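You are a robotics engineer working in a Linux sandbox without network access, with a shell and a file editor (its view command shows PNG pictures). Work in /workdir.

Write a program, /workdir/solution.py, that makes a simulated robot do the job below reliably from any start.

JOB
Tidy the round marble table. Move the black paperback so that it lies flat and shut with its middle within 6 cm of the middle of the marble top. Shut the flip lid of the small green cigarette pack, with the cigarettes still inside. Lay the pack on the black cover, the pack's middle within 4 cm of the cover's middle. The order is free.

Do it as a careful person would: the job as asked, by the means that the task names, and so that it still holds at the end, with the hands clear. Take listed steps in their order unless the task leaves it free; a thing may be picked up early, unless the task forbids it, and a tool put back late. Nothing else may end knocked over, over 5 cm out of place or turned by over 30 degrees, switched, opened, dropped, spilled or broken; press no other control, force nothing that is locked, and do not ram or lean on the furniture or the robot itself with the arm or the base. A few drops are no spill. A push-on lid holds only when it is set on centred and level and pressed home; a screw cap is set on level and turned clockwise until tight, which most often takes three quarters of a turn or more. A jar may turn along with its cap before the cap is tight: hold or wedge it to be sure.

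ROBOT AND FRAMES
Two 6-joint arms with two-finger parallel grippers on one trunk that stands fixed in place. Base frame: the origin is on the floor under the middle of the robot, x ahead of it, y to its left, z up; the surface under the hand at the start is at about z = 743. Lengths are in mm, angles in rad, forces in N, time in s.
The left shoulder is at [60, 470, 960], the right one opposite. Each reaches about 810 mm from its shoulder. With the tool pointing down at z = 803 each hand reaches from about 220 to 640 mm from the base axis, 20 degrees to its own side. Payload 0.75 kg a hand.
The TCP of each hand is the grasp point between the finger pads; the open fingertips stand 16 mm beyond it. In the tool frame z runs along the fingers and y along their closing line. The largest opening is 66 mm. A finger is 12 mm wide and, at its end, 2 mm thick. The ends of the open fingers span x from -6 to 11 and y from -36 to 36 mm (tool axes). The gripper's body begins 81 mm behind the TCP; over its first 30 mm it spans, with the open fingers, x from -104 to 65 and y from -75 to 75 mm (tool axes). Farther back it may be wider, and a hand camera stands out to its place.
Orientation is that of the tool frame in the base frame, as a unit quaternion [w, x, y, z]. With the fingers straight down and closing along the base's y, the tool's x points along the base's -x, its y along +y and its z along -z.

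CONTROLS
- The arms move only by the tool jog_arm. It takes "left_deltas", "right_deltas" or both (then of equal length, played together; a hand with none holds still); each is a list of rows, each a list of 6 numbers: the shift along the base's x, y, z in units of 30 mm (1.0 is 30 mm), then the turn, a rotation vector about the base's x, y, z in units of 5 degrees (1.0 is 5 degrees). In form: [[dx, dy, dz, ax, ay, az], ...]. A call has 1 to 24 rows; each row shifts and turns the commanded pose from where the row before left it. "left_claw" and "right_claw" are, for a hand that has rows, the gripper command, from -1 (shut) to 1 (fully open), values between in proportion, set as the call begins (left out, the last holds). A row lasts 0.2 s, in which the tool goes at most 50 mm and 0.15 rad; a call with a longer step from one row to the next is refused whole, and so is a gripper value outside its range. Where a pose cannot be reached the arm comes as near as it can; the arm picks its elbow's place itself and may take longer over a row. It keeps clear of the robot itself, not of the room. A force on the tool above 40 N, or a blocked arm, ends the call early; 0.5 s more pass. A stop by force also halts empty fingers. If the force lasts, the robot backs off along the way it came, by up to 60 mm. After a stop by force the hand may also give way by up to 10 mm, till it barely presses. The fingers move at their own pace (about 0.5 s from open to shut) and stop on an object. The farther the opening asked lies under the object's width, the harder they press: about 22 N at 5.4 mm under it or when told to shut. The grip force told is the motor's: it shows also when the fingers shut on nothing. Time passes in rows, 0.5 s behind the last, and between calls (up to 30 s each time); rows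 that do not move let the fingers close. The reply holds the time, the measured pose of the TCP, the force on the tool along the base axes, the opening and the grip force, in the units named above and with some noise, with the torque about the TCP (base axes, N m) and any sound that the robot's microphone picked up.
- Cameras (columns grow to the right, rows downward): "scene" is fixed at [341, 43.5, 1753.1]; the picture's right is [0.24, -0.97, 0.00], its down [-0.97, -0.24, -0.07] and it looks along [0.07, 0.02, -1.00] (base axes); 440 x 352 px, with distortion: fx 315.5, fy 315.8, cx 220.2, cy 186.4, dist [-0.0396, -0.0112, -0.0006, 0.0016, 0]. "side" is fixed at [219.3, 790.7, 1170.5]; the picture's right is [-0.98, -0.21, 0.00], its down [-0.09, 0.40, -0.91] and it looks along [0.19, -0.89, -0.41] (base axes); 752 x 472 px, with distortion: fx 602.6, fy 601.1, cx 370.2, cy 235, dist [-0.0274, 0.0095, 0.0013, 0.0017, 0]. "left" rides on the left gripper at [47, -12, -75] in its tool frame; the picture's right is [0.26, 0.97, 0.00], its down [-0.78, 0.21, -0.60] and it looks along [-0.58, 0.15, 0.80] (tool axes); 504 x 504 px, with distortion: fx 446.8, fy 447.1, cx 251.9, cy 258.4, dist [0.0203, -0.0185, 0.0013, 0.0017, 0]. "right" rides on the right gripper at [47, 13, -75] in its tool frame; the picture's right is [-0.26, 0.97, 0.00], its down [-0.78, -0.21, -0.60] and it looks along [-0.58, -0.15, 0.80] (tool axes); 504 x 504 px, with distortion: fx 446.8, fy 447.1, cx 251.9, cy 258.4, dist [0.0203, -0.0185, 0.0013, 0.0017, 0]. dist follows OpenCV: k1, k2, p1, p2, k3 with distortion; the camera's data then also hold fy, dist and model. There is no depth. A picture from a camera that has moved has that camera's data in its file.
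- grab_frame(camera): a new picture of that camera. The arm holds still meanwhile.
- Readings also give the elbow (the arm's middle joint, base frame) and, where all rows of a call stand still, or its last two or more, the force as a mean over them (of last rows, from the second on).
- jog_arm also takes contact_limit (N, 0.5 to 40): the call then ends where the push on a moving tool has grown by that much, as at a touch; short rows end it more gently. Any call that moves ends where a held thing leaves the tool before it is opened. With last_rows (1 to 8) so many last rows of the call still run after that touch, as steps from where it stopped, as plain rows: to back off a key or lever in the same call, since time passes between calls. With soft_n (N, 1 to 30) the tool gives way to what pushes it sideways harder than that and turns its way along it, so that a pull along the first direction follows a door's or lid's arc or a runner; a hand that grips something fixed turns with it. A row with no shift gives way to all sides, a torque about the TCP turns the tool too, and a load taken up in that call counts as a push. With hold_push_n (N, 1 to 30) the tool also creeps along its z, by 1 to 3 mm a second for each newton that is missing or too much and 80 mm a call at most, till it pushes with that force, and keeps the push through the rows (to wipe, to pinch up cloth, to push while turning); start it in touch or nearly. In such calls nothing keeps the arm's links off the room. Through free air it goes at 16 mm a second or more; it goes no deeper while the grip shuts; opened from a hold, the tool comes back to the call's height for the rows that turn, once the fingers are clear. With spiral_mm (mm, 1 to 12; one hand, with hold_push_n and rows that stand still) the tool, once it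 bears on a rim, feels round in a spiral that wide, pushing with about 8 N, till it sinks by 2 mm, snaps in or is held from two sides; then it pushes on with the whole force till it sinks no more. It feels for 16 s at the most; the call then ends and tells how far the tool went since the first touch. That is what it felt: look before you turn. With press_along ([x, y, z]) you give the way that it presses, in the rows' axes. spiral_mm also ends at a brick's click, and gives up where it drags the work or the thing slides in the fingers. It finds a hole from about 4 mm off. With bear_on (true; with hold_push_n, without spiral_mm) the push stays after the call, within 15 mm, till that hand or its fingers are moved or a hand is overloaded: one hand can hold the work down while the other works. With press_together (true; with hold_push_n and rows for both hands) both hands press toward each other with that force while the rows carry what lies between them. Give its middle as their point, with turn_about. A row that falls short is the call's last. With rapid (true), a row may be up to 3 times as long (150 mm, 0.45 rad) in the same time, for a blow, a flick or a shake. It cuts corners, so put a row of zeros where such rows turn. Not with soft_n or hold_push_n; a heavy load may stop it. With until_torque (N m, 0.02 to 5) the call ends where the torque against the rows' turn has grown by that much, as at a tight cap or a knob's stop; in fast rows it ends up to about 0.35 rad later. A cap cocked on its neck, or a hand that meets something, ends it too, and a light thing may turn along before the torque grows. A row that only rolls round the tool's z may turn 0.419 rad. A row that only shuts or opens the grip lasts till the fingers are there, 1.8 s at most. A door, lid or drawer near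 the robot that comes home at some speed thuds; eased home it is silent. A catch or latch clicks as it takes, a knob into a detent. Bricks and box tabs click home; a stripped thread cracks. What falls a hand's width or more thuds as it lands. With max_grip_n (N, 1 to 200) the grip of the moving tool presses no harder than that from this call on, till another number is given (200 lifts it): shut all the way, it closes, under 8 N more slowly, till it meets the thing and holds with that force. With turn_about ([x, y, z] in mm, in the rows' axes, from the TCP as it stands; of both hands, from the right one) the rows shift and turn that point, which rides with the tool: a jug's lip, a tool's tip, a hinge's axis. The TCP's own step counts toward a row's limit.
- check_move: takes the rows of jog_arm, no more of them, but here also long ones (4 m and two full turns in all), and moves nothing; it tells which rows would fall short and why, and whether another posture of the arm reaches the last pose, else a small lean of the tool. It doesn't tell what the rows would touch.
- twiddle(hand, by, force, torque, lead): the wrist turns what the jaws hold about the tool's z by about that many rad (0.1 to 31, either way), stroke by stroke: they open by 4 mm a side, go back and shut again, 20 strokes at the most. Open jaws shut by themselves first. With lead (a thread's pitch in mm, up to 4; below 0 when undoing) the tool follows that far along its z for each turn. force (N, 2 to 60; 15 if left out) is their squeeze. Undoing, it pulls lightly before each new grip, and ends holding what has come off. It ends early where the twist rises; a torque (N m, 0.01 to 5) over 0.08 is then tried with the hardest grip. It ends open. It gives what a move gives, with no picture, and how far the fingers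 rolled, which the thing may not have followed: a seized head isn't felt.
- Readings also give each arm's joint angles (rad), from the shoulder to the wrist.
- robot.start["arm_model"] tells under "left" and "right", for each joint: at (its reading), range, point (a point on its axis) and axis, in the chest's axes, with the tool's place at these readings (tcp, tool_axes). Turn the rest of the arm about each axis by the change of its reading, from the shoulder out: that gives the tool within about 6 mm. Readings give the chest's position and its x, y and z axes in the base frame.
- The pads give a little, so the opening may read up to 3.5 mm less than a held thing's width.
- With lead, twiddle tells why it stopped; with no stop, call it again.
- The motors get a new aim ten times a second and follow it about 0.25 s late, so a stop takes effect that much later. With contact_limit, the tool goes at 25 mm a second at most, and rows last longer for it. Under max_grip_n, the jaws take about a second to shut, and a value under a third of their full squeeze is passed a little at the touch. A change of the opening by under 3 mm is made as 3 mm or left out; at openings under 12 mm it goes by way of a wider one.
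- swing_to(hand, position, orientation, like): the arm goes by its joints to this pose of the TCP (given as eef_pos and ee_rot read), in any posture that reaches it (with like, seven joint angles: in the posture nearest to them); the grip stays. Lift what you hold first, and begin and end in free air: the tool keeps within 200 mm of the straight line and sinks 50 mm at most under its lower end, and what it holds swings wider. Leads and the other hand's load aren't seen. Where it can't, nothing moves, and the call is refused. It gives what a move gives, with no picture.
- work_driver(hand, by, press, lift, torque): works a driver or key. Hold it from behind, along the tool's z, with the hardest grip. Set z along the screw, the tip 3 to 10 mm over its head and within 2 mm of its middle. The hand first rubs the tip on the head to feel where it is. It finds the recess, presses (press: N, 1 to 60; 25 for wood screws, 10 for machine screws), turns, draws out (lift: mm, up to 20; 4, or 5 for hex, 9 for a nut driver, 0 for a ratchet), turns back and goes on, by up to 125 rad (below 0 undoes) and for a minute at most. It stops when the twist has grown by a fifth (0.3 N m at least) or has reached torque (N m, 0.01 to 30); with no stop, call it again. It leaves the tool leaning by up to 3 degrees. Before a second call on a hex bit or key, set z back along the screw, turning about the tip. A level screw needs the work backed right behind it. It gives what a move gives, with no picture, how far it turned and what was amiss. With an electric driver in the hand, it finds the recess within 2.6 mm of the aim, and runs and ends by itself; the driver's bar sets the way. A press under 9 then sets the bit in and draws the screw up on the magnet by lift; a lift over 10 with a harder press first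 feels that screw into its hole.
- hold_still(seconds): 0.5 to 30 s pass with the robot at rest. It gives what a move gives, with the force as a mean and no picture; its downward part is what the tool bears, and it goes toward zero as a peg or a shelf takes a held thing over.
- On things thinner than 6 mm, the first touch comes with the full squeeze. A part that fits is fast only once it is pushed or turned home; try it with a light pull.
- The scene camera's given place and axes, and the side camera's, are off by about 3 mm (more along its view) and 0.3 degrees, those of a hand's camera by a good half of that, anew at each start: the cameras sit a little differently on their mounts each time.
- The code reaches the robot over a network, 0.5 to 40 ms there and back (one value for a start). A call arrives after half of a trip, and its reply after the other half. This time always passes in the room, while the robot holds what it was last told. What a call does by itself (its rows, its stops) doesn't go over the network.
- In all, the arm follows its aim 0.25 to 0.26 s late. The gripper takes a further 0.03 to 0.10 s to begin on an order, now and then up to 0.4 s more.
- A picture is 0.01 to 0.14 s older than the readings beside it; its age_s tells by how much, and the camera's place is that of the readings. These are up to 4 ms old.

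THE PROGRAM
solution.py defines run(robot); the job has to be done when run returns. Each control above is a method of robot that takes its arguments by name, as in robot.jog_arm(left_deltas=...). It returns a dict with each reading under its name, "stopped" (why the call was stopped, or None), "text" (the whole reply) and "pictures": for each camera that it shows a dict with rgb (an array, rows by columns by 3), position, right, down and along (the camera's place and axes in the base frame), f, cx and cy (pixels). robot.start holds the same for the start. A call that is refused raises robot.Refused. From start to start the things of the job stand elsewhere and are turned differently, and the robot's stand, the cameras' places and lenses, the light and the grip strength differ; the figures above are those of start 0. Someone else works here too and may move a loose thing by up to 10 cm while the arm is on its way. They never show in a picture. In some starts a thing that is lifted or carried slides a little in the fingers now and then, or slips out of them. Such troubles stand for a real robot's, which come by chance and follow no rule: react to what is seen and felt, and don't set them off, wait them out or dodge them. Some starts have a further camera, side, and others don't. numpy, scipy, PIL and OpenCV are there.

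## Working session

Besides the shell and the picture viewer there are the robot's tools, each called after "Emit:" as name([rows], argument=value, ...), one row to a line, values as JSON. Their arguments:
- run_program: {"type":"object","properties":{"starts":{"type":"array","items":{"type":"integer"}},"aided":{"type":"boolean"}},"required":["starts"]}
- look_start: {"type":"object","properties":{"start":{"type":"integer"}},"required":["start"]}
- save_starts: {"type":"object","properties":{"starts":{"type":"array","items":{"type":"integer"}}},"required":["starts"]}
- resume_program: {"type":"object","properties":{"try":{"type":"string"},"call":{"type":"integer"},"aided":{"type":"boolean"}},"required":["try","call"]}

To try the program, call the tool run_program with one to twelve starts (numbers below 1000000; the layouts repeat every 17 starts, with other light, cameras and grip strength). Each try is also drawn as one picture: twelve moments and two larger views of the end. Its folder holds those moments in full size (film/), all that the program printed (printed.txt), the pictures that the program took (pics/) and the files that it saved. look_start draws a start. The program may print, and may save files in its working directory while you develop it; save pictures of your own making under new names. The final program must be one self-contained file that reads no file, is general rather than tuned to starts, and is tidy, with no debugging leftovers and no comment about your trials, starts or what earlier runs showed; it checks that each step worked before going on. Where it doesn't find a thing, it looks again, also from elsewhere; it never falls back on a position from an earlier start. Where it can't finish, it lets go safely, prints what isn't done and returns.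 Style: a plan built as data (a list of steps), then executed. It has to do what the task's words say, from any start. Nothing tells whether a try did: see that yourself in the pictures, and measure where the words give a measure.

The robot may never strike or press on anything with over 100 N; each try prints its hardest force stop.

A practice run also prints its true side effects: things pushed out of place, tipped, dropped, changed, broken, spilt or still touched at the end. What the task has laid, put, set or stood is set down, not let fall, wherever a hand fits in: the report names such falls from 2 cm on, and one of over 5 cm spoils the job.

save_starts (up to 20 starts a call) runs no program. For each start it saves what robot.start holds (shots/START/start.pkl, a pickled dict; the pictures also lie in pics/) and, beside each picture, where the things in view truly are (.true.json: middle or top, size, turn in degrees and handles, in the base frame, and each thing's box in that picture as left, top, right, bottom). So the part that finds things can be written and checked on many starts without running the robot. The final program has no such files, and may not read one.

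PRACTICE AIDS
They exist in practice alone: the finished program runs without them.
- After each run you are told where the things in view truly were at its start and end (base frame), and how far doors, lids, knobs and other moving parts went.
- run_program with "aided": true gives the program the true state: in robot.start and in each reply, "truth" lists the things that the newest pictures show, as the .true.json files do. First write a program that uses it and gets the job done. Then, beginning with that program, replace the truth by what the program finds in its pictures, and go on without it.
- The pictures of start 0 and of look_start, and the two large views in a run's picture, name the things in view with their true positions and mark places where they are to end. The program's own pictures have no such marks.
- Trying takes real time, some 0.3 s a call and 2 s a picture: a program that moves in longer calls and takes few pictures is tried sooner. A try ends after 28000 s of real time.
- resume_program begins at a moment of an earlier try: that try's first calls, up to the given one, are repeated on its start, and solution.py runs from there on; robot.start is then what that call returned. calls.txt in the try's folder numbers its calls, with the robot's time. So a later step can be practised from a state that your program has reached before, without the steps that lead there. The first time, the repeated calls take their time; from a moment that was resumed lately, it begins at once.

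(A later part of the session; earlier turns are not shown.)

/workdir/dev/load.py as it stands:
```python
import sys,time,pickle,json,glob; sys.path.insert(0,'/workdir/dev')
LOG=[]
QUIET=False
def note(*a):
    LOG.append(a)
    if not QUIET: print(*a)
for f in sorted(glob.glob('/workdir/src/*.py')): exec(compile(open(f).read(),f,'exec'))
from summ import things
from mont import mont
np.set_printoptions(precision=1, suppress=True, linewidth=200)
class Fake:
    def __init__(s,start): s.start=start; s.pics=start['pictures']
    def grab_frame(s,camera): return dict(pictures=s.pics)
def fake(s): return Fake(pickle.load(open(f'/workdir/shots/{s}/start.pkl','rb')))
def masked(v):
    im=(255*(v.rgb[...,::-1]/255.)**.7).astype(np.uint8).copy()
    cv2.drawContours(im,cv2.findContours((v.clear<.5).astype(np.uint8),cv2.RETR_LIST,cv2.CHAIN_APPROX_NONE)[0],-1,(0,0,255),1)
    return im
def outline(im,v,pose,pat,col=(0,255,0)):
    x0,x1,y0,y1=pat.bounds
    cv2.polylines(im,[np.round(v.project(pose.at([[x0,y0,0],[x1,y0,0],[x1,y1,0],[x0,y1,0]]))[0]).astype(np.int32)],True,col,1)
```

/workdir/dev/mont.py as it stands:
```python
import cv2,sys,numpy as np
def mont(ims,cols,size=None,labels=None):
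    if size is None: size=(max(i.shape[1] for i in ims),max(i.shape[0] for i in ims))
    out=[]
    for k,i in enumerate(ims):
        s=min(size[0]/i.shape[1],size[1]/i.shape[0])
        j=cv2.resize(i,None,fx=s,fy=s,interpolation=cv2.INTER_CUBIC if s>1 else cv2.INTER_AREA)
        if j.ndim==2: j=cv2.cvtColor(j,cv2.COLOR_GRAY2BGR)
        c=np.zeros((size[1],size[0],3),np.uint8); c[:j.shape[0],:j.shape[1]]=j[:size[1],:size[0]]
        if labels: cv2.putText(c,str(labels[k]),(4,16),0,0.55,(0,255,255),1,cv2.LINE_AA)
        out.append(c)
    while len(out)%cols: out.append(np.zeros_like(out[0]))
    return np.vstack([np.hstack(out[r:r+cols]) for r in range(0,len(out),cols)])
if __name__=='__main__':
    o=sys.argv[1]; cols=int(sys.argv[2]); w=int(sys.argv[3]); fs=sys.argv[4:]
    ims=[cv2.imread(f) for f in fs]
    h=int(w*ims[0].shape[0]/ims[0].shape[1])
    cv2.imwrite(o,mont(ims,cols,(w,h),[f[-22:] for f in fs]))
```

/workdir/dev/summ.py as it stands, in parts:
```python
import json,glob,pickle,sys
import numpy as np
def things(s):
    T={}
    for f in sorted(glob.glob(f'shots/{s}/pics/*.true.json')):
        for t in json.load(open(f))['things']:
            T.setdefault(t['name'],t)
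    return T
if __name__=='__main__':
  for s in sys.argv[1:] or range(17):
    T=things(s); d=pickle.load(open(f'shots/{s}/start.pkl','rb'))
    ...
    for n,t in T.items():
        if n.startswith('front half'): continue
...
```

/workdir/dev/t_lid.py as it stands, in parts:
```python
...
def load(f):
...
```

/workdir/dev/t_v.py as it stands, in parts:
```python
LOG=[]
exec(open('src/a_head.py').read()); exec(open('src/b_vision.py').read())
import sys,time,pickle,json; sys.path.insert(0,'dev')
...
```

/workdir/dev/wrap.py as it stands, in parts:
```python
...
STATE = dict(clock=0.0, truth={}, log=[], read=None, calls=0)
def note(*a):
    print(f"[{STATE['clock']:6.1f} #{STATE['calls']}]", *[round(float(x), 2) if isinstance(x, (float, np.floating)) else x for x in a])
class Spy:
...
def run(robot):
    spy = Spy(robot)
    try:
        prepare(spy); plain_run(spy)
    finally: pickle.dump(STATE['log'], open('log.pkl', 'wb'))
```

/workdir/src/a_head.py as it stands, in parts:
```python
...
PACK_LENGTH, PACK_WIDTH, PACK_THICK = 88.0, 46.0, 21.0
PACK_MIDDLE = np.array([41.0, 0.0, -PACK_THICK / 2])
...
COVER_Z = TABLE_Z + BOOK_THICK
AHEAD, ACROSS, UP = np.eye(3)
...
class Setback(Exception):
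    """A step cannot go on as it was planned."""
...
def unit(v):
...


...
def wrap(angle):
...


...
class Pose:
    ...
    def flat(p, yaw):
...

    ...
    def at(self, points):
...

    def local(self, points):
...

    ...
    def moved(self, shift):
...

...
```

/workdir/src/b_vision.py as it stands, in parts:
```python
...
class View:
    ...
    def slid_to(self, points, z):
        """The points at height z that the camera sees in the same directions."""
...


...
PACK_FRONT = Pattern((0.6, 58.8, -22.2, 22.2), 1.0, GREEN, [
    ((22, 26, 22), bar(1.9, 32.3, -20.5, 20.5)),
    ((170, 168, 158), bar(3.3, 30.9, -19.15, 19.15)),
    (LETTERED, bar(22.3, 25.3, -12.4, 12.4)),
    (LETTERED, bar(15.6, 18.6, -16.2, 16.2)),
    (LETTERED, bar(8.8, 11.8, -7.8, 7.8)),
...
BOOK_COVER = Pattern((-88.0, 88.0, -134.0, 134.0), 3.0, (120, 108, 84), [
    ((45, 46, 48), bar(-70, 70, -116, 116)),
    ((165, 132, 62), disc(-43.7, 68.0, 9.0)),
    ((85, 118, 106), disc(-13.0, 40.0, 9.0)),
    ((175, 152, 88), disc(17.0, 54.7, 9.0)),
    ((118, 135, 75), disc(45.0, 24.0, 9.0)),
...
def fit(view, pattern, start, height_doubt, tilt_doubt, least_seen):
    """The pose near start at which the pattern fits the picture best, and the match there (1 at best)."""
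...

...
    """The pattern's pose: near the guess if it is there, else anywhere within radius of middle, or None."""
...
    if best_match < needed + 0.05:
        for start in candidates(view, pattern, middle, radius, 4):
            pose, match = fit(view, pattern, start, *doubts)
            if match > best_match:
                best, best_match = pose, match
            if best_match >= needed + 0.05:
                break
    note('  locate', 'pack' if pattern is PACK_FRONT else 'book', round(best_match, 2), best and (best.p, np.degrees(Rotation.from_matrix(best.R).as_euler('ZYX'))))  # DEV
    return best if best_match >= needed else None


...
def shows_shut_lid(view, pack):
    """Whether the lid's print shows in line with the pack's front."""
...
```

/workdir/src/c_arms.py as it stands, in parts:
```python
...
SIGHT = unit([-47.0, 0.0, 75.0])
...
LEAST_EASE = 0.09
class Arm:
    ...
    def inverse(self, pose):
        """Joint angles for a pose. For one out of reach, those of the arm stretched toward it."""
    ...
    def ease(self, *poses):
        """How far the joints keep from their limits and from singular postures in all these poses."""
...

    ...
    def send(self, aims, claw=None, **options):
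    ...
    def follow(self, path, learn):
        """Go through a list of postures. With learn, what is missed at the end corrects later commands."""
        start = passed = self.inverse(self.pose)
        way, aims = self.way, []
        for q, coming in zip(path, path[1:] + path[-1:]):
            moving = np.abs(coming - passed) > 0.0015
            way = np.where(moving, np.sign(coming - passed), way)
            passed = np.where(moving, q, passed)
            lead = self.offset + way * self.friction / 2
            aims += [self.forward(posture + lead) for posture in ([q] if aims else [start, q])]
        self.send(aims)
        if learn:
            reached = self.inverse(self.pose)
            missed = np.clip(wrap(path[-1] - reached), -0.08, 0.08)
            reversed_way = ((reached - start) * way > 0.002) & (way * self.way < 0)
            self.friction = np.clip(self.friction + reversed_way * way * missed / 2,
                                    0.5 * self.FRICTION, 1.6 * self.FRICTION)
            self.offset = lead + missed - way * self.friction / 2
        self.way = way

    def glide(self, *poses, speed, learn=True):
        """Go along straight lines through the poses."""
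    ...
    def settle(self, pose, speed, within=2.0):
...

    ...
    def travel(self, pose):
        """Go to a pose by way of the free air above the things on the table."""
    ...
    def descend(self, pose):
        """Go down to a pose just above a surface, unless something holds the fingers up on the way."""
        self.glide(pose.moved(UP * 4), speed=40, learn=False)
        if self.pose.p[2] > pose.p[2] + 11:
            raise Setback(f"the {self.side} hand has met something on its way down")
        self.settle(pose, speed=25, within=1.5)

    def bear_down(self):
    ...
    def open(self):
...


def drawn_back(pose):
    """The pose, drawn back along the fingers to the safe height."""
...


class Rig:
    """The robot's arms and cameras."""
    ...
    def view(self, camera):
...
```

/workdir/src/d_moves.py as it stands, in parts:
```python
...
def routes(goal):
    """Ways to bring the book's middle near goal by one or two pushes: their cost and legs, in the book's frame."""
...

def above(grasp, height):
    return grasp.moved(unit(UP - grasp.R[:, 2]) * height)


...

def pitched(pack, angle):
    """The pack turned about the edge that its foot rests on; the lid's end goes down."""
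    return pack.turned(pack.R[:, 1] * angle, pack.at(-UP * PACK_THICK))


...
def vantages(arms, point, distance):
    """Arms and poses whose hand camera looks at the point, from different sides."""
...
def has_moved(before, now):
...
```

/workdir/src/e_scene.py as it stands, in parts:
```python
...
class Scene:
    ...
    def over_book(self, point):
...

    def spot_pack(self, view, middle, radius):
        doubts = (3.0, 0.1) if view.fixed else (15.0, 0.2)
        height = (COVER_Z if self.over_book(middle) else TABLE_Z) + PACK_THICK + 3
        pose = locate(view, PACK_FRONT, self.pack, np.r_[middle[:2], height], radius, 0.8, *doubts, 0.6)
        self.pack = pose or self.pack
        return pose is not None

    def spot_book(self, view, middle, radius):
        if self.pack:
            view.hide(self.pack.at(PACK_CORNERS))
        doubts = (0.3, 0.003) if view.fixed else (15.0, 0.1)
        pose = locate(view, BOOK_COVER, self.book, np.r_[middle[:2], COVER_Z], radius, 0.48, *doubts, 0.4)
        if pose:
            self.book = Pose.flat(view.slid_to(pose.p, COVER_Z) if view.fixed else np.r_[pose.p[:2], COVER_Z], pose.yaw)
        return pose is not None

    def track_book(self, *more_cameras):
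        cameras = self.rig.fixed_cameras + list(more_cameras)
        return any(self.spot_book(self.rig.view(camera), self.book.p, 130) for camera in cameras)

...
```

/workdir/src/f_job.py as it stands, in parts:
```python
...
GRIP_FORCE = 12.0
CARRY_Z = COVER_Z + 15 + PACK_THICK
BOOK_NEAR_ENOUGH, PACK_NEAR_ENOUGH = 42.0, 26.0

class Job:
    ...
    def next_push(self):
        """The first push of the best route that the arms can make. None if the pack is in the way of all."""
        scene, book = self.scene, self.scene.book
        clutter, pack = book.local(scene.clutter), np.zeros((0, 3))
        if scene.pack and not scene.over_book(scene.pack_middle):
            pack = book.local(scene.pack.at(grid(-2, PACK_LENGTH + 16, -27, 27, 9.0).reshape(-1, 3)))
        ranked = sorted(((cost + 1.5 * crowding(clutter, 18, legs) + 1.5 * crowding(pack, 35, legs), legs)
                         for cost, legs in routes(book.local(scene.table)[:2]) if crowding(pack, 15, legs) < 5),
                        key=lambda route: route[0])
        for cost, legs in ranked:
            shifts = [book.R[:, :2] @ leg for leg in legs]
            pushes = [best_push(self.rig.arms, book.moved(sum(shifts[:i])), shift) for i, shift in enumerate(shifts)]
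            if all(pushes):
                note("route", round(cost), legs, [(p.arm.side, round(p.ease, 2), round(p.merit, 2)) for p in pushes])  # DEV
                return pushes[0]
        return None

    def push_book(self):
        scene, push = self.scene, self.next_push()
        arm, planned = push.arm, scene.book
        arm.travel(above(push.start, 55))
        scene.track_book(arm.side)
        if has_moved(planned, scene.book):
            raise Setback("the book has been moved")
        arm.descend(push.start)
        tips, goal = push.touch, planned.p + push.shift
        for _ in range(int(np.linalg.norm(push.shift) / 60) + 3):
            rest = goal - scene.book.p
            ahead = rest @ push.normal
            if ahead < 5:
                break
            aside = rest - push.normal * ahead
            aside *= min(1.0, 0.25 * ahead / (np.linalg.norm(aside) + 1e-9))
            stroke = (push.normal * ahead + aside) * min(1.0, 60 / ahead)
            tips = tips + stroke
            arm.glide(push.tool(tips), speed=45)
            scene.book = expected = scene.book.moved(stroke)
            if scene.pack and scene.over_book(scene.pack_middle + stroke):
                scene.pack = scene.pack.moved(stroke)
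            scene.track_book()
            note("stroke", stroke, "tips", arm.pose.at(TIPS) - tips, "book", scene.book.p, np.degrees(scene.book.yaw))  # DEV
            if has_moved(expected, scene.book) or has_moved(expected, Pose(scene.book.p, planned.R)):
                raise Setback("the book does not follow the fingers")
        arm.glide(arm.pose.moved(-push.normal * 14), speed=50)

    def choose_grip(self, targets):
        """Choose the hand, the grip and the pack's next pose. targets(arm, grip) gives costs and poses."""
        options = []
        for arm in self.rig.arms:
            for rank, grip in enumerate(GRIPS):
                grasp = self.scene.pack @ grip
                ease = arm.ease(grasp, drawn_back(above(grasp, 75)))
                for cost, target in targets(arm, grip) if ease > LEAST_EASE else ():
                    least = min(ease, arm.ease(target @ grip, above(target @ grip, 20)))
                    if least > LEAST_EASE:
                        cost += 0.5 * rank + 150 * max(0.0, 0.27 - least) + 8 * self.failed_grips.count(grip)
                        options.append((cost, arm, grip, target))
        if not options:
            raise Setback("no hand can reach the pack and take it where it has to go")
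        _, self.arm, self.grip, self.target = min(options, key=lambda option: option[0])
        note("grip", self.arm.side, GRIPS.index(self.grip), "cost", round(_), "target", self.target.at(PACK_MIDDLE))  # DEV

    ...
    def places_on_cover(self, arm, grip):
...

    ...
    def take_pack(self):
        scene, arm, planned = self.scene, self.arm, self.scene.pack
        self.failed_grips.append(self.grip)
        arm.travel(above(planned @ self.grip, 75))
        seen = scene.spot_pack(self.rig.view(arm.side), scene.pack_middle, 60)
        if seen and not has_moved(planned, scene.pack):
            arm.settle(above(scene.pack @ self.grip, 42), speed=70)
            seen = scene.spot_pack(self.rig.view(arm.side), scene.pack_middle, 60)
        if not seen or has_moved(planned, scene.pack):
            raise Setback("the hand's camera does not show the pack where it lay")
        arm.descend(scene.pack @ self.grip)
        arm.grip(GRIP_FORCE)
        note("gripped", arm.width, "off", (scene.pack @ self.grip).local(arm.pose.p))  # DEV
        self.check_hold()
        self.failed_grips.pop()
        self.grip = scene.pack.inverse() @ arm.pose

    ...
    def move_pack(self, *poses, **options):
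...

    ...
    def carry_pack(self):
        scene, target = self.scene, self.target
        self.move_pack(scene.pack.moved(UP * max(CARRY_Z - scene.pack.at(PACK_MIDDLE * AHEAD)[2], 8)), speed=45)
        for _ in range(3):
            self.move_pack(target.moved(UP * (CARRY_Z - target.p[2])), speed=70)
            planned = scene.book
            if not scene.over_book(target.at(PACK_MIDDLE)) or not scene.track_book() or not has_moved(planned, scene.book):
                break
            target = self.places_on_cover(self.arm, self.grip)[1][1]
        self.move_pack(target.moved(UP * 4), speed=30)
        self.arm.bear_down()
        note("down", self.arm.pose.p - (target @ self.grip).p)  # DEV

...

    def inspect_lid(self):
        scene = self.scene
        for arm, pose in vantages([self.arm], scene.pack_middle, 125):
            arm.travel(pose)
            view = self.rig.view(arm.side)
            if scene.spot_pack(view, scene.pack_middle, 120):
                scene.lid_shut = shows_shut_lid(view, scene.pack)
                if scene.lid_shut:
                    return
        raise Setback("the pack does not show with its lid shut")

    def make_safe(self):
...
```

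Emit:
run_program(starts=[0], aided=true)

```text
start 0: the program ran to its end; ended at 229 s after 140 calls; force stops 1, the hardest at 40 N; side effects: none; picture: runs/007_start0/film.png
truly, at the start (base frame, mm): black paperback book middle [451.0, 223.0, 748.0], turned -46.0 degrees; round marble top top [572.0, 13.0, 743.0], turned 45.0 degrees; cigarette pack lid middle [322.0, -11.0, 752.0], turned to 98.9 degrees (shut 0.0, open 150.0); cigarette pack middle [359.0, -48.0, 759.0], turned 45.0 degrees; cigarette middle [344.0, -57.0, 755.0], turned 45.0 degrees; cover of the black paperback book middle [451.0, 223.0, 763.0], turned to -0.0 degrees (shut 0.0, open 180.0); cigarette middle [350.0, -51.0, 755.0], turned 45.0 degrees; cigarette middle [356.0, -45.0, 755.0], turned 45.0 degrees; front half of the black paperback book middle [451.0, 223.0, 758.0], turned to -0.0 degrees (shut 0.0, open 180.0); cigarette middle [362.0, -39.0, 755.0], turned 45.0 degrees; cigarette middle [368.0, -33.0, 755.0], turned 45.0 degrees; cover of the white paperback book middle [729.0, 175.0, 754.0], turned to -0.0 degrees (shut 0.0, open 180.0); front half of the white paperback book middle [729.0, 175.0, 751.0], turned to -0.0 degrees (shut 0.0, open 180.0); white paperback book middle [729.0, 175.0, 746.0], turned 22.0 degrees
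truly, at the end (base frame, mm): black paperback book middle [563.0, -2.0, 748.0], turned -49.0 degrees; round marble top top [572.0, 13.0, 743.0], turned 45.0 degrees; cigarette pack lid middle [583.0, -46.0, 777.0], turned to -0.0 degrees (shut 0.0, open 150.0); cigarette pack middle [614.0, -18.0, 774.0], turned 132.0 degrees
truly, parts that move: cigarette pack lid turns from 0 (shut) to 150 (open) degrees: 98.9 at the start, -0 to 98.9 on the way, -0 at the end; cover of the black paperback book turns from 0 (shut) to 180 (open) degrees: -0 at the start, -0 to -0 on the way, -0 at the end; front half of the black paperback book turns from 0 (shut) to 180 (open) degrees: -0 at the start, -0 to -0 on the way, -0 at the end; cover of the white paperback book turns from 0 (shut) to 180 (open) degrees: -0 at the start, -0 to -0 on the way, -0 at the end; front half of the white paperback book turns from 0 (shut) to 180 (open) degrees: -0 at the start, -0 to -0 on the way, -0 at the end; cover of the pale pink paperback book turns from 0 (shut) to 180 (open) degrees: -0 at the start, -0 to -0 on the way, -0 at the end; front half of the pale pink paperback book turns from 0 (shut) to 180 (open) degrees: -0 at the start, -0 to -0 on the way, -0 at the end
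back: no hand can reach the pack and take it where it has to go
[ 222.2 #136]   view scene
[ 222.2 #136]   locate pack 0.93 (array([642.1,   7.2, 785.4]), array([-138.6,    0.6,    0.8]))
[ 222.2 #136]   locate book 0.95 (array([562.7,  -2.2, 764. ]), array([-49.6,  -0. ,  -0. ]))
[ 222.2 #136] survey [571.  13. 743.] (array([562.7,  -2.2, 764. ]), np.float64(-50.0)) (array([611.4, -19.9, 774.5]), np.float64(-139.0)) clutter 1192
[ 222.2 #136] > choose_grip_for_carrying
Setback: no hand can reach the pack and take it where it has to go
[ 222.2 #137]   view scene
[ 222.2 #137]   locate pack 0.93 (array([642.2,   7.1, 785.4]), array([-138.7,    0.5,    0.8]))
[ 222.2 #137]   locate book 0.95 (array([562.7,  -2.2, 764. ]), array([-49.6,  -0. ,  -0. ]))
[ 222.2 #137] survey [571.  13. 743.] (array([562.7,  -2.2, 764. ]), np.float64(-50.0)) (array([611.4, -19.9, 774.5]), np.float64(-139.0)) clutter 1199
[ 222.2 #137] > choose_grip_for_carrying
Setback: no hand can reach the pack and take it where it has to go
[ 222.2 #138]   view scene
[ 222.2 #138]   locate pack 0.93 (array([642.2,   7.2, 785.4]), array([-138.6,    0.5,    0.8]))
[ 222.2 #138]   locate book 0.95 (array([562.7,  -2.2, 764. ]), array([-49.6,  -0. ,  -0. ]))
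[ 222.2 #138] survey [571.  13. 743.] (array([562.7,  -2.2, 764. ]), np.float64(-50.0)) (array([611.4, -20. , 774.5]), np.float64(-139.0)) clutter 1196
[ 222.2 #138] > choose_grip_for_carrying
Setback: no hand can reach the pack and take it where it has to go
[ 222.2 #139]   view scene
[ 222.2 #139]   locate pack 0.93 (array([642.1,   7.2, 785.4]), array([-138.5,    0.6,    0.8]))
[ 222.2 #139]   locate book 0.95 (array([562.7,  -2.2, 764. ]), array([-49.5,  -0. ,  -0. ]))
[ 222.2 #139] survey [571.  13. 743.] (array([562.7,  -2.2, 764. ]), np.float64(-50.0)) (array([611.4, -19.9, 774.5]), np.float64(-139.0)) clutter 1195
[ 222.2 #139] > choose_grip_for_carrying
Setback: no hand can reach the pack and take it where it has to go
[ 222.2 #140]   view scene
[ 222.2 #140]   locate pack 0.93 (array([642.1,   7.2, 785.4]), array([-138.6,    0.5,    0.7]))
[ 222.2 #140]   locate book 0.95 (array([562.7,  -2.2, 764. ]), array([-49.6,  -0. ,  -0. ]))
[ 222.2 #140] survey [571.  13. 743.] (array([562.7,  -2.2, 764. ]), np.float64(-50.0)) (array([611.4, -19.9, 774.5]), np.float64(-139.0)) clutter 1197
Done: the black paperback lies in the middle of the marble top
Done: the lid of the pack is shut
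NOT done: the pack lies in the middle of the black cover
```

```bash
cd /workdir; sed -e 's/array(//g; s/np.float64//g' runs/007_start0/printed.txt | cut -c1-190 | grep -v "view " | head -135
```

```text
[   2.4 #1]         TRUTH pack [359.0, -48.0, 759.0] y45.0 t9 lid 98.9 book [451.0, 223.0, 748.0] y-46.0 white [729.0, 175.0, 746.0]
[   5.2 #3]   table 0.1 [571.  13. 743.]
[   5.2 #3]   locate pack 0.9 ([386.2, -76.7, 766.2]), [135.2,  -1.1,   0. ]))
[   5.2 #3]   locate book 0.86 ([451.8, 222.6, 764. ]), [-45.7,   0. ,  -0. ]))
[   5.2 #3] survey [571.  13. 743.] ([451.8, 222.6, 764. ]), (-46.0)) ([358.6, -49. , 759.8]), (135.0)) clutter 1204
[   5.2 #3] route 27 [[  0., -64.]), [232.,  -0.])] [('left', 0.31, 0.3), ('left', 0.32, 0.3)]
[   5.2 #3] > push_book
[   5.2 #3] route 27 [[  0., -64.]), [232.,  -0.])] [('left', 0.31, 0.3), ('left', 0.32, 0.3)]
[  16.9 #8]   locate book 0.88 ([451.7, 222.9, 764. ]), [-45.5,   0. ,  -0. ]))
Setback: the left hand has met something on its way down
[  28.8 #14]   locate pack 0.91 ([385.8, -76.4, 763.8]), [135. ,  -8.8,   0. ]))
[  28.8 #14]   locate book 0.86 ([451.7, 222.6, 764. ]), [-45.7,   0. ,  -0. ]))
[  28.8 #14] survey [571.  13. 743.] ([451.7, 222.6, 764. ]), (-46.0)) ([358.7, -49.2, 759.8]), (135.0)) clutter 1203
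[  28.8 #14] route 27 [[  0., -64.]), [232.,  -0.])] [('left', 0.31, 0.3), ('left', 0.32, 0.3)]
[  28.8 #14] > push_book
[  28.8 #14] route 27 [[  0., -64.]), [232.,  -0.])] [('left', 0.31, 0.3), ('left', 0.32, 0.3)]
[  38.5 #19]   locate book 0.88 ([451.7, 222.9, 764. ]), [-45.6,   0. ,  -0. ]))
Setback: the left hand has met something on its way down
[  50.3 #25]   locate pack 0.92 ([385.8, -76.4, 763.8]), [134.9,  -8.8,   0.2]))
[  50.3 #25]   locate book 0.86 ([451.8, 222.7, 764. ]), [-45.7,   0. ,  -0. ]))
[  50.3 #25] survey [571.  13. 743.] ([451.8, 222.7, 764. ]), (-46.0)) ([358.8, -49.2, 759.8]), (135.0)) clutter 1204
[  50.3 #25] route 27 [[  0., -64.]), [232.,  -0.])] [('left', 0.31, 0.3), ('left', 0.32, 0.3)]
[  50.3 #25] > push_book
[  50.3 #25] route 27 [[  0., -64.]), [232.,  -0.])] [('left', 0.31, 0.3), ('left', 0.32, 0.3)]
[  60.3 #30]   locate book 0.88 ([451.7, 222.8, 764. ]), [-45.5,   0. ,  -0. ]))
Setback: the left hand has met something on its way down
[  72.0 #36]   locate pack 0.92 ([385.8, -76.4, 763.8]), [134.9,  -8.8,   0.1]))
[  72.0 #36]   locate book 0.86 ([451.8, 222.7, 764. ]), [-45.7,   0. ,  -0. ]))
[  72.0 #36] survey [571.  13. 743.] ([451.8, 222.7, 764. ]), (-46.0)) ([358.7, -49.2, 759.8]), (135.0)) clutter 1203
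[  72.0 #36] route 27 [[  0., -64.]), [232.,  -0.])] [('left', 0.31, 0.3), ('left', 0.32, 0.3)]
[  72.0 #36] > push_book
[  72.0 #36] route 27 [[  0., -64.]), [232.,  -0.])] [('left', 0.31, 0.3), ('left', 0.32, 0.3)]
[  81.9 #41]   locate book 0.88 ([451.7, 222.9, 764. ]), [-45.5,   0. ,  -0. ]))
[  88.8 #45]         TRUTH pack [359.0, -48.0, 759.0] y45.0 t9 lid 98.9 book [411.0, 189.0, 748.0] y-47.0 white [729.0, 175.0, 746.0]
[  88.8 #46]   locate book 0.86 ([411. , 189.4, 764. ]), [-47.1,  -0. ,  -0. ]))
[  88.8 #46] stroke [-42.8 -42.    0. ] tips [ 1.4  5.1 -2.4] book [411.  189.4 764. ] -47.11
[  90.2 #47]         TRUTH pack [359.0, -48.0, 759.0] y45.0 t9 lid 98.9 book [400.0, 179.0, 748.0] y-48.0 white [729.0, 175.0, 746.0]
[  90.2 #48]   locate book 0.86 ([400. , 178.9, 764. ]), [-47.3,   0. ,  -0. ]))
[  90.2 #48] stroke [ -6.3 -10.2   0. ] tips [0.8 0.1 0.7] book [400.  178.9 764. ] -47.32
[ 101.2 #54]   locate pack 0.91 ([385.8, -76.4, 763.8]), [134.9,  -8.8,   0.1]))
[ 101.2 #54]   locate book 0.86 ([399.8, 178.5, 764. ]), [-47.7,   0. ,  -0. ]))
[ 101.2 #54] survey [571.  13. 743.] ([399.8, 178.5, 764. ]), (-48.0)) ([358.7, -49.2, 759.8]), (135.0)) clutter 1204
[ 101.2 #54] route 17 [[240.,   8.])] [('left', 0.31, 0.3)]
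[ 101.2 #54] > push_book
[ 101.2 #54] route 17 [[240.,   8.])] [('left', 0.31, 0.3)]
[ 105.3 #57]   locate book 0.89 ([399.6, 178.6, 764. ]), [-47.7,  -0. ,  -0. ]))
[ 113.1 #62]         TRUTH pack [359.0, -48.0, 759.0] y45.0 t9 lid 98.9 book [436.0, 138.0, 748.0] y-50.0 white [729.0, 175.0, 746.0]
[ 113.1 #63]   locate book 0.94 ([436.2, 137.7, 764. ]), [-49.7,  -0. ,  -0. ]))
[ 113.1 #63] stroke [ 41.9 -43.    0. ] tips [-1.8  3.  -0.6] book [436.2 137.7 764. ] -49.68
[ 115.7 #64]         TRUTH pack [359.0, -48.0, 759.0] y45.0 t9 lid 98.9 book [479.0, 90.0, 748.0] y-50.0 white [729.0, 175.0, 746.0]
[ 115.7 #65]   locate book 0.94 ([479.1,  90.1, 764. ]), [-49.9,  -0. ,  -0. ]))
[ 115.7 #65] stroke [ 42.5 -42.5   0. ] tips [-0.7 -2.5 -1.7] book [479.1  90.1 764. ] -49.87
[ 118.1 #66]         TRUTH pack [359.0, -48.0, 759.0] y45.0 t9 lid 98.9 book [518.0, 49.0, 748.0] y-50.0 white [729.0, 175.0, 746.0]
[ 118.1 #67]   locate book 0.94 ([517.9,  48.8, 764. ]), [-49.9,  -0. ,  -0. ]))
[ 118.1 #67] stroke [ 43.7 -41.4   0. ] tips [-2.4 -0.2 -4.9] book [517.9  48.8 764. ] -49.93
[ 120.6 #68]         TRUTH pack [359.0, -48.0, 759.0] y45.0 t9 lid 98.9 book [556.0, 6.0, 748.0] y-49.0 white [729.0, 175.0, 746.0]
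[ 120.6 #69]   locate book 0.94 ([555.9,   5.3, 764. ]), [-49.4,  -0. ,  -0. ]))
[ 120.6 #69] stroke [ 45.9 -39.3   0. ] tips [-3.   2.6 -3. ] book [555.9   5.3 764. ] -49.39
[ 122.0 #70]         TRUTH pack [359.0, -48.0, 759.0] y45.0 t9 lid 98.9 book [563.0, -2.0, 748.0] y-49.0 white [729.0, 175.0, 746.0]
[ 122.0 #71]   locate book 0.95 ([563.2,  -2.8, 764. ]), [-49.8,  -0. ,  -0. ]))
[ 122.0 #71] stroke [ 5.9 -3.9  0. ] tips [ 2.1  1.8 -5.3] book [563.2  -2.8 764. ] -49.78
[ 129.0 #76]   locate pack 0.91 ([385.8, -76.4, 763.8]), [134.9,  -8.8,   0.1]))
[ 129.0 #76]   locate book 0.96 ([563. ,  -2.5, 764. ]), [-49.5,  -0. ,  -0. ]))
[ 129.0 #76] survey [571.  13. 743.] ([563. ,  -2.5, 764. ]), (-50.0)) ([358.8, -49.2, 759.8]), (135.0)) clutter 1195
[ 129.0 #76] > choose_grip_for_lid
[ 129.0 #76] grip left 0 cost 0 target [371.9 -62.4 748.8]
[ 129.0 #76] > take_pack
[ 133.8 #79]   locate pack 0.96 ([387.2, -75.7, 764.5]), [136.3,  -8.9,   1.2]))
[ 137.4 #83]   locate pack 0.97 ([387.7, -74.9, 764.3]), [136.3,  -8.8,   1.2]))
[ 144.9 #88]         TRUTH pack [361.0, -47.0, 759.0] y45.0 t9 lid 81.4 book [563.0, -2.0, 748.0] y-49.0 white [729.0, 175.0, 746.0]
[ 144.9 #88] gripped 45.1 off [2.1 2.4 2. ]
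[ 144.9 #88] > roll_lid_shut
[ 147.9 #89]       TEXT ['heard: click']
[ 147.9 #89]         TRUTH pack [375.0, -61.0, 753.0] y46.0 t0 lid -0.0 book [563.0, -2.0, 748.0] y-49.0 white [729.0, 175.0, 746.0]
[ 147.9 #89] > let_go
[ 151.2 #91] > inspect_lid
[ 155.6 #95]   locate pack 0.97 ([403.2, -85.9, 765.7]), [137.2,  -0.1,   0.9]))
[ 155.6 #95]   lid 0.96 1.0
[ 162.3 #100]   locate pack 0.9 ([400.4, -87.5, 766.2]), [135.5,   0.5,   0.9]))
[ 162.3 #100]   locate book 0.95 ([563.1,  -2.5, 764. ]), [-49.5,  -0. ,  -0. ]))
[ 162.3 #100] survey [571.  13. 743.] ([563.1,  -2.5, 764. ]), (-50.0)) ([371.3, -59. , 753.5]), (135.0)) clutter 1192
[ 162.3 #100] > choose_grip_for_carrying
[ 162.3 #100] grip right 7 cost 17 target [563.1  -2.5 774.5]
[ 162.3 #100] > take_pack
[ 171.2 #105]   locate pack 0.39 ([321.7, -80.1, 766.4]), [34. ,  1.5, -2. ]))
Setback: the hand's camera does not show the pack where it lay
[ 181.6 #110]   locate pack 0.9 ([400.6, -87.7, 764.5]), [135.5,   0.7,   0.1]))
[ 181.6 #110]   locate book 0.95 ([563. ,  -2.5, 764. ]), [-49.6,  -0. ,  -0. ]))
[ 181.6 #110] survey [571.  13. 743.] ([563. ,  -2.5, 764. ]), (-50.0)) ([371.3, -59. , 753.5]), (135.0)) clutter 1191
[ 181.6 #110] > choose_grip_for_carrying
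[ 181.6 #110] grip right 6 cost 18 target [563.   -2.5 774.5]
[ 181.6 #110] > take_pack
[ 188.5 #113]   locate pack 0.97 ([402.1, -72.9, 764.6]), [135.3,   0.1,  -3.5]))
[ 191.1 #115]   locate pack 0.96 ([400.7, -73.9, 763.7]), [135.7,  -0. ,  -3.7]))
[ 198.0 #119]         TRUTH pack [377.0, -59.0, 754.0] y46.0 t0 lid -0.0 book [563.0, -2.0, 748.0] y-49.0 white [729.0, 175.0, 746.0]
[ 198.0 #119] gripped 45.1 off [-0.5  0.9  0.6]
[ 198.0 #119] > carry_pack
[ 199.7 #120]         TRUTH pack [372.0, -66.0, 776.0] y46.0 t1 lid 0.0 book [563.0, -2.0, 748.0] y-49.0 white [729.0, 175.0, 746.0]
[ 203.7 #121]         TRUTH pack [567.0, -7.0, 792.0] y135.0 t3 lid 0.0 book [563.0, -2.0, 748.0] y-49.0 white [729.0, 175.0, 746.0]
[ 203.7 #122]   locate book 0.51 ([626. ,  -5.5, 764. ]), [-138.7,   -0. ,   -0. ]))
[ 208.0 #123]       jog right 6 [612.   -8.9 811.6] F 19 w 45.1 stopped in row 6 (right hand): the force on the tool passed its limit at 40 N (the readings are from after the stop); the comm
[ 208.0 #123]       TEXT ['right hand out of reach, approached as far as the arm can: row 6 (row 6: joint 2 at its end (1 is at the shoulder); short by 10.0 mm and 0.017 rad)']
[ 208.0 #123]         TRUTH pack [613.0, -18.0, 795.0] y132.0 t2 lid 0.0 book [563.0, -2.0, 748.0] y-49.0 white [729.0, 175.0, 746.0]
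Setback: the right arm was stopped: stopped in row 6 (right hand): the force on the tool passed its limit at 40 N (the readings are from after the stop); the commanded pose is now the measur
[ 209.2 #124]         TRUTH pack [613.0, -18.0, 788.0] y132.0 t2 lid 0.0 book [563.0, -2.0, 748.0] y-49.0 white [729.0, 175.0, 746.0]
[ 210.1 #125]       jog right 2 [611.1  -9.6 803.5] F 33 w 45.1 
[ 210.1 #125]         TRUTH pack [612.0, -18.0, 787.0] y132.0 t2 lid 0.0 book [563.0, -2.0, 748.0] y-49.0 white [729.0, 175.0, 746.0]
[ 211.3 #126]       jog right 3 [612.8 -10.4 803.5] F 38 w 45.1 
[ 211.3 #126]         TRUTH pack [614.0, -19.0, 787.0] y131.0 t2 lid 0.0 book [563.0, -2.0, 748.0] y-49.0 white [729.0, 175.0, 746.0]
[ 212.8 #127]       jog right 4 [613.   -9.1 803. ] F 37 w 45.1 
[ 212.8 #127]         TRUTH pack [614.0, -18.0, 787.0] y132.0 t2 lid 0.0 book [563.0, -2.0, 748.0] y-49.0 white [729.0, 175.0, 746.0]
[ 214.1 #128]       jog right 3 [613.   -8.9 804.2] F 39 w 65.9 
[ 214.1 #128]         TRUTH pack [614.0, -18.0, 774.0] y132.0 t0 lid -0.0 book [563.0, -2.0, 748.0] y-49.0 white [729.0, 175.0, 746.0]
[ 222.2 #134]   locate pack 0.93 ([641.3,   7.4, 788.2]), [-138.6,    0.3,    0.7]))
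[ 222.2 #134]   locate book 0.95 ([562.7,  -2.1, 764. ]), [-49.6,  -0. ,  -0. ]))
[ 222.2 #134] survey [571.  13. 743.] ([562.7,  -2.1, 764. ]), (-50.0)) ([611.4, -19.9, 774.5]), (-139.0)) clutter 1197
[ 222.2 #134] > choose_grip_for_carrying
Setback: no hand can reach the pack and take it where it has to go
[ 222.2 #135]   locate pack 0.93 ([642.2,   7.2, 785.3]), [-138.7,    0.4,    0.8]))
[ 222.2 #135]   locate book 0.95 ([562.7,  -2.2, 764. ]), [-49.6,  -0. ,  -0. ]))
[ 222.2 #135] survey [571.  13. 743.] ([562.7,  -2.2, 764. ]), (-50.0)) ([611.4, -19.9, 774.5]), (-139.0)) clutter 1197
[ 222.2 #135] > choose_grip_for_carrying
Setback: no hand can reach the pack and take it where it has to go
[ 222.2 #136]   locate pack 0.93 ([642.1,   7.2, 785.4]), [-138.6,    0.6,    0.8]))
[ 222.2 #136]   locate book 0.95 ([562.7,  -2.2, 764. ]), [-49.6,  -0. ,  -0. ]))
[ 222.2 #136] survey [571.  13. 743.] ([562.7,  -2.2, 764. ]), (-50.0)) ([611.4, -19.9, 774.5]), (-139.0)) clutter 1192
[ 222.2 #136] > choose_grip_for_carrying
Setback: no hand can reach the pack and take it where it has to go
[ 222.2 #137]   locate pack 0.93 ([642.2,   7.1, 785.4]), [-138.7,    0.5,    0.8]))
[ 222.2 #137]   locate book 0.95 ([562.7,  -2.2, 764. ]), [-49.6,  -0. ,  -0. ]))
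[ 222.2 #137] survey [571.  13. 743.] ([562.7,  -2.2, 764. ]), (-50.0)) ([611.4, -19.9, 774.5]), (-139.0)) clutter 1199
[ 222.2 #137] > choose_grip_for_carrying
Setback: no hand can reach the pack and take it where it has to go
[ 222.2 #138]   locate pack 0.93 ([642.2,   7.2, 785.4]), [-138.6,    0.5,    0.8]))
[ 222.2 #138]   locate book 0.95 ([562.7,  -2.2, 764. ]), [-49.6,  -0. ,  -0. ]))
```

```bash
cd /workdir && cat > dev/show.py <<'E'
exec(open('dev/load.py').read())
run=sys.argv[1]; tags=sys.argv[2:]
L=pickle.load(open(glob.glob(f'runs/{run}*')[0]+'/log.pkl','rb')); r=Rig(fake(0)); ims=[];lab=[]
for l in L:
    if l['tag'] in tags or l['cam'] in tags:
        r.reading=l['read'] or r.reading; r.robot.pics={l['cam']:l['pic']}
        ims.append(masked(r.view(l['cam']))); lab.append(l['tag']+' '+l['cam'])
n=min(len(ims),4); cv2.imwrite('view/a.png',mont(ims,n,(400,400),lab))
E
python3 dev/show.py 007 79 95 105 113 115 122 63 71
```

```text
(no output)
```

View /workdir/view/a.png

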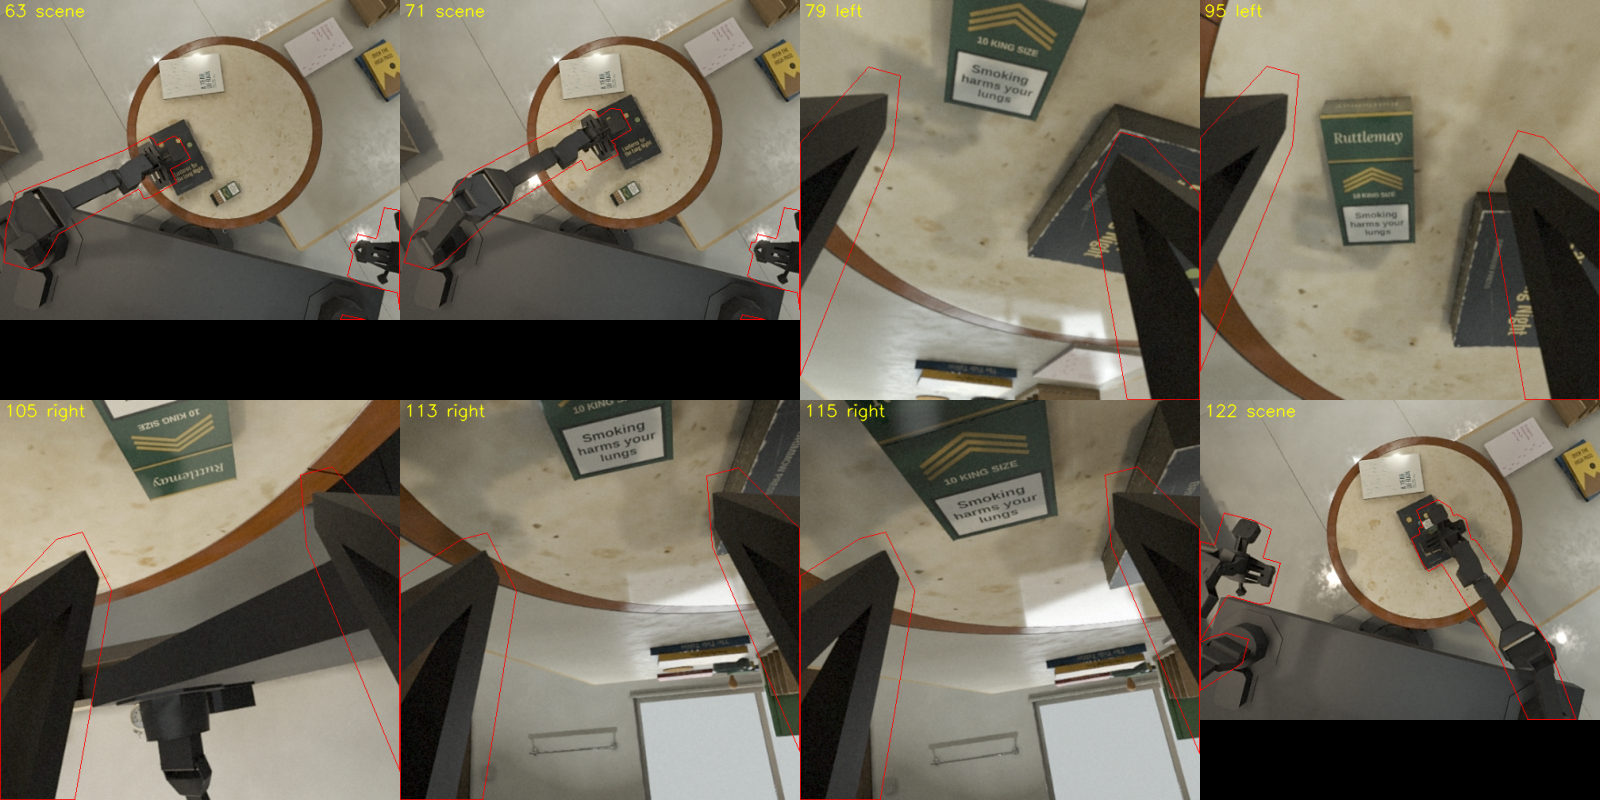

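```bash
cd /workdir && python3 - <<'E'
def sub(f,*pairs):
    s=open(f).read()
    for a,b in pairs:
        assert s.count(a)==1,(f,a,s.count(a)); s=s.replace(a,b)
    open(f,'w').write(s)
open('dev/sub.py','w').write('''def sub(f,*pairs):
    s=open(f).read()
    for a,b in pairs:
        assert s.count(a)==1,(f,a,s.count(a)); s=s.replace(a,b)
    open(f,'w').write(s)
''')
sub('src/c_arms.py',('''        self.glide(pose.moved(UP * 4), speed=40, learn=False)
        if self.pose.p[2] > pose.p[2] + 11:
            raise Setback(f"the {self.side} hand has met something on its way down")
        self.settle(pose, speed=25, within=1.5)
''','''        for speed in (40, 25):
            self.glide(pose.moved(UP * 3), speed=speed)
            note("descend", self.pose.p - pose.p)  # DEV
        if self.pose.p[2] > pose.p[2] + 9:
            raise Setback(f"the {self.side} hand has met something on its way down")
        self.settle(pose, speed=25)
'''),('''        self.send(aims)
        if learn:
''','''        self.send(aims)
        JOINTS.append(dict(side=self.side, start=start, want=path[-1], aim=self.inverse(self.aim), got=self.inverse(self.pose), way=way, learn=learn, holding=self.holding, n=len(path), last=path[-1] - ([start] + path)[-2]))  # DEV
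        if learn:
'''))
sub('src/b_vision.py',('''def locate(view, pattern, guess, middle, radius, needed, *doubts):
    """The pattern's pose: near the guess if it is there, else anywhere within radius of middle, or None."""
    best, best_match = fit(view, pattern, guess, *doubts) if guess else (None, 0.0)
    if best_match < needed + 0.05:
''','''def locate(view, pattern, guess, middle, radius, sure, *doubts):
    """The pattern's best pose and match: at the guess if the match there is sure, else within radius of middle."""
    best, best_match = fit(view, pattern, guess, *doubts) if guess else (None, 0.0)
    if best_match < sure:
'''),("if best_match >= needed + 0.05:","if best_match >= sure:"),("    return best if best_match >= needed else None","    return best, best_match"))
sub('src/e_scene.py',('''        pose = locate(view, PACK_FRONT, self.pack, np.r_[middle[:2], height], radius, 0.8, *doubts, 0.6)
        self.pack = pose or self.pack
        return pose is not None

    def spot_book(self, view, middle, radius):''','''        pose, match = locate(view, PACK_FRONT, self.pack, np.r_[middle[:2], height], radius, 0.85, *doubts, 0.6)
        if match < 0.8:
            return False
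        self.pack = pose
        return True

    def spot_book(self, view, middle, radius, needed=0.5):
        """Needed is the match that a new place must have; the known place is confirmed by less."""'''),
('''        pose = locate(view, BOOK_COVER, self.book, np.r_[middle[:2], COVER_Z], radius, 0.48, *doubts, 0.4)
        if pose:
            self.book = Pose.flat(view.slid_to(pose.p, COVER_Z) if view.fixed else np.r_[pose.p[:2], COVER_Z], pose.yaw)
        return pose is not None
''','''        pose, match = locate(view, BOOK_COVER, self.book, np.r_[middle[:2], COVER_Z], radius, 0.65, *doubts, 0.4)
        if match < 0.5 or (match < needed and has_moved(self.book, pose)):
            return False
        self.book = Pose.flat(np.r_[pose.p[:2], COVER_Z], pose.yaw)
        return True
'''),("self.book.p, 130) for","self.book.p, 130, 0.7) for"))
sub('src/d_moves.py',('''def above(grasp, height):
    return grasp.moved(unit(UP - grasp.R[:, 2]) * height)
''','''def short_of(grasp, distance):
    """The pose from which the grasp is approached, with what is to be grasped in the camera's sight."""
    return grasp.moved(-grasp.R @ unit(SIGHT + 2 * UP) * distance)
'''))
sub('src/f_job.py',
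("routes(book.local(scene.table)[:2])","routes(book.local(scene.table - AHEAD * 12)[:2])"),
("arm.travel(above(push.start, 55))","arm.travel(push.start.moved(UP * 50))"),
("drawn_back(above(grasp, 75)))","drawn_back(short_of(grasp, 50)))"),
("above(target @ grip, 20)))","(target @ grip).moved(UP * 20)))"),
('''                        cost += 0.5 * rank + 150 * max(0.0, 0.27 - least) + 8 * self.failed_grips.count(grip)
''','''                        cost += 0.5 * rank + 150 * max(0.0, 0.27 - least) + 8 * self.failed_grips.count(grip)
                        cost += 6 * abs(wrap(target.yaw - self.scene.pack.yaw))
'''),
('''        scene, arm, planned = self.scene, self.arm, self.scene.pack
        self.failed_grips.append(self.grip)
        arm.travel(above(planned @ self.grip, 75))
        seen = scene.spot_pack(self.rig.view(arm.side), scene.pack_middle, 60)
        if seen and not has_moved(planned, scene.pack):
            arm.settle(above(scene.pack @ self.grip, 42), speed=70)
            seen = scene.spot_pack(self.rig.view(arm.side), scene.pack_middle, 60)
        if not seen or has_moved(planned, scene.pack):
            raise Setback("the hand's camera does not show the pack where it lay")
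        arm.descend(scene.pack @ self.grip)
''','''        scene, arm, planned = self.scene, self.arm, self.scene.pack
        if next(self.close_looks(), None) and not has_moved(planned, scene.pack):
            arm.travel(short_of(scene.pack @ self.grip, 50))
            scene.spot_pack(self.rig.view(arm.side), scene.pack_middle, 60)
        if scene.pack is planned or has_moved(planned, scene.pack):
            raise Setback("the hand's camera does not show the pack where it lay")
        self.failed_grips.append(self.grip)
        arm.descend(scene.pack @ self.grip)
'''),
('''        self.move_pack(scene.pack.moved(UP * max(CARRY_Z - scene.pack.at(PACK_MIDDLE * AHEAD)[2], 8)), speed=45)
        for _ in range(3):
            self.move_pack(target.moved(UP * (CARRY_Z - target.p[2])), speed=70)
            planned = scene.book
            if not scene.over_book(target.at(PACK_MIDDLE)) or not scene.track_book() or not has_moved(planned, scene.book):
                break
            target = self.places_on_cover(self.arm, self.grip)[1][1]
''','''        start, book = scene.pack, scene.book
        if scene.track_book() and has_moved(book, scene.book):
            raise Setback("the book has been moved")
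        self.move_pack(at_carrying_height(start), speed=45)
        self.move_pack(at_carrying_height(target), speed=70)
        if scene.track_book() and has_moved(book, scene.book):
            places = (place for _, place in self.places_on_cover(self.arm, self.grip))
            target = next((place for place in places if self.arm.ease(place @ self.grip) > LEAST_EASE), start)
            self.move_pack(at_carrying_height(target), speed=70)
'''),
('''    def inspect_lid(self):
        scene = self.scene
        for arm, pose in vantages([self.arm], scene.pack_middle, 125):
            arm.travel(pose)
            view = self.rig.view(arm.side)
            if scene.spot_pack(view, scene.pack_middle, 120):
                scene.lid_shut = shows_shut_lid(view, scene.pack)
                if scene.lid_shut:
                    return
        raise Setback("the pack does not show with its lid shut")
''','''    def close_looks(self):
        """Views from the working hand that show the pack, from one side after another."""
        for arm, pose in vantages([self.arm], self.scene.pack_middle, 125):
            arm.travel(pose)
            view = self.rig.view(arm.side)
            if self.scene.spot_pack(view, self.scene.pack_middle, 120):
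                yield view

    def inspect_lid(self):
        self.scene.lid_shut = any(shows_shut_lid(view, self.scene.pack) for view in self.close_looks())
        if not self.scene.lid_shut:
            raise Setback("the pack does not show with its lid shut")
'''),
("CARRY_Z = COVER_Z + 15 + PACK_THICK\n",""))
sub('src/d_moves.py',('''def pitched(pack, angle):''','''def at_carrying_height(pack):
    """The pack's pose just high enough to pass over the book."""
    return pack.moved(UP * max(COVER_Z + 15 + PACK_THICK / 2 - pack.at(PACK_MIDDLE)[2], 8))


def pitched(pack, angle):'''))
sub('dev/wrap.py',('''    print(f"[{STATE['clock']:6.1f} #{STATE['calls']}]", *[round(float(x), 2) if isinstance(x, (float, np.floating)) else x for x in a])''',
'''    line = ' '.join(str(round(float(x), 2) if isinstance(x, (float, np.floating)) else x) for x in a)
    for junk in ('array', 'np.float64', '(', ')'): line = line.replace(junk, '')
    open('notes.txt', 'a').write(f"[{STATE['clock']:4.0f} #{STATE['calls']}] " + ' '.join(line.split()) + '\\n')
JOINTS = []
real_print = print
def print(*a):
    real_print(*[str(x)[:110] for x in a]); note('PRINT', *a)'''),("finally: pickle.dump(STATE['log'], open('log.pkl', 'wb'))","finally: pickle.dump(STATE['log'], open('log.pkl', 'wb')); pickle.dump(JOINTS, open('joints.pkl', 'wb'))"))
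E
sed -i 's/^LOG=\[\]/LOG=[]; JOINTS=[]/' dev/load.py; python3 build.py wrap
```

```text
1078 lines
```

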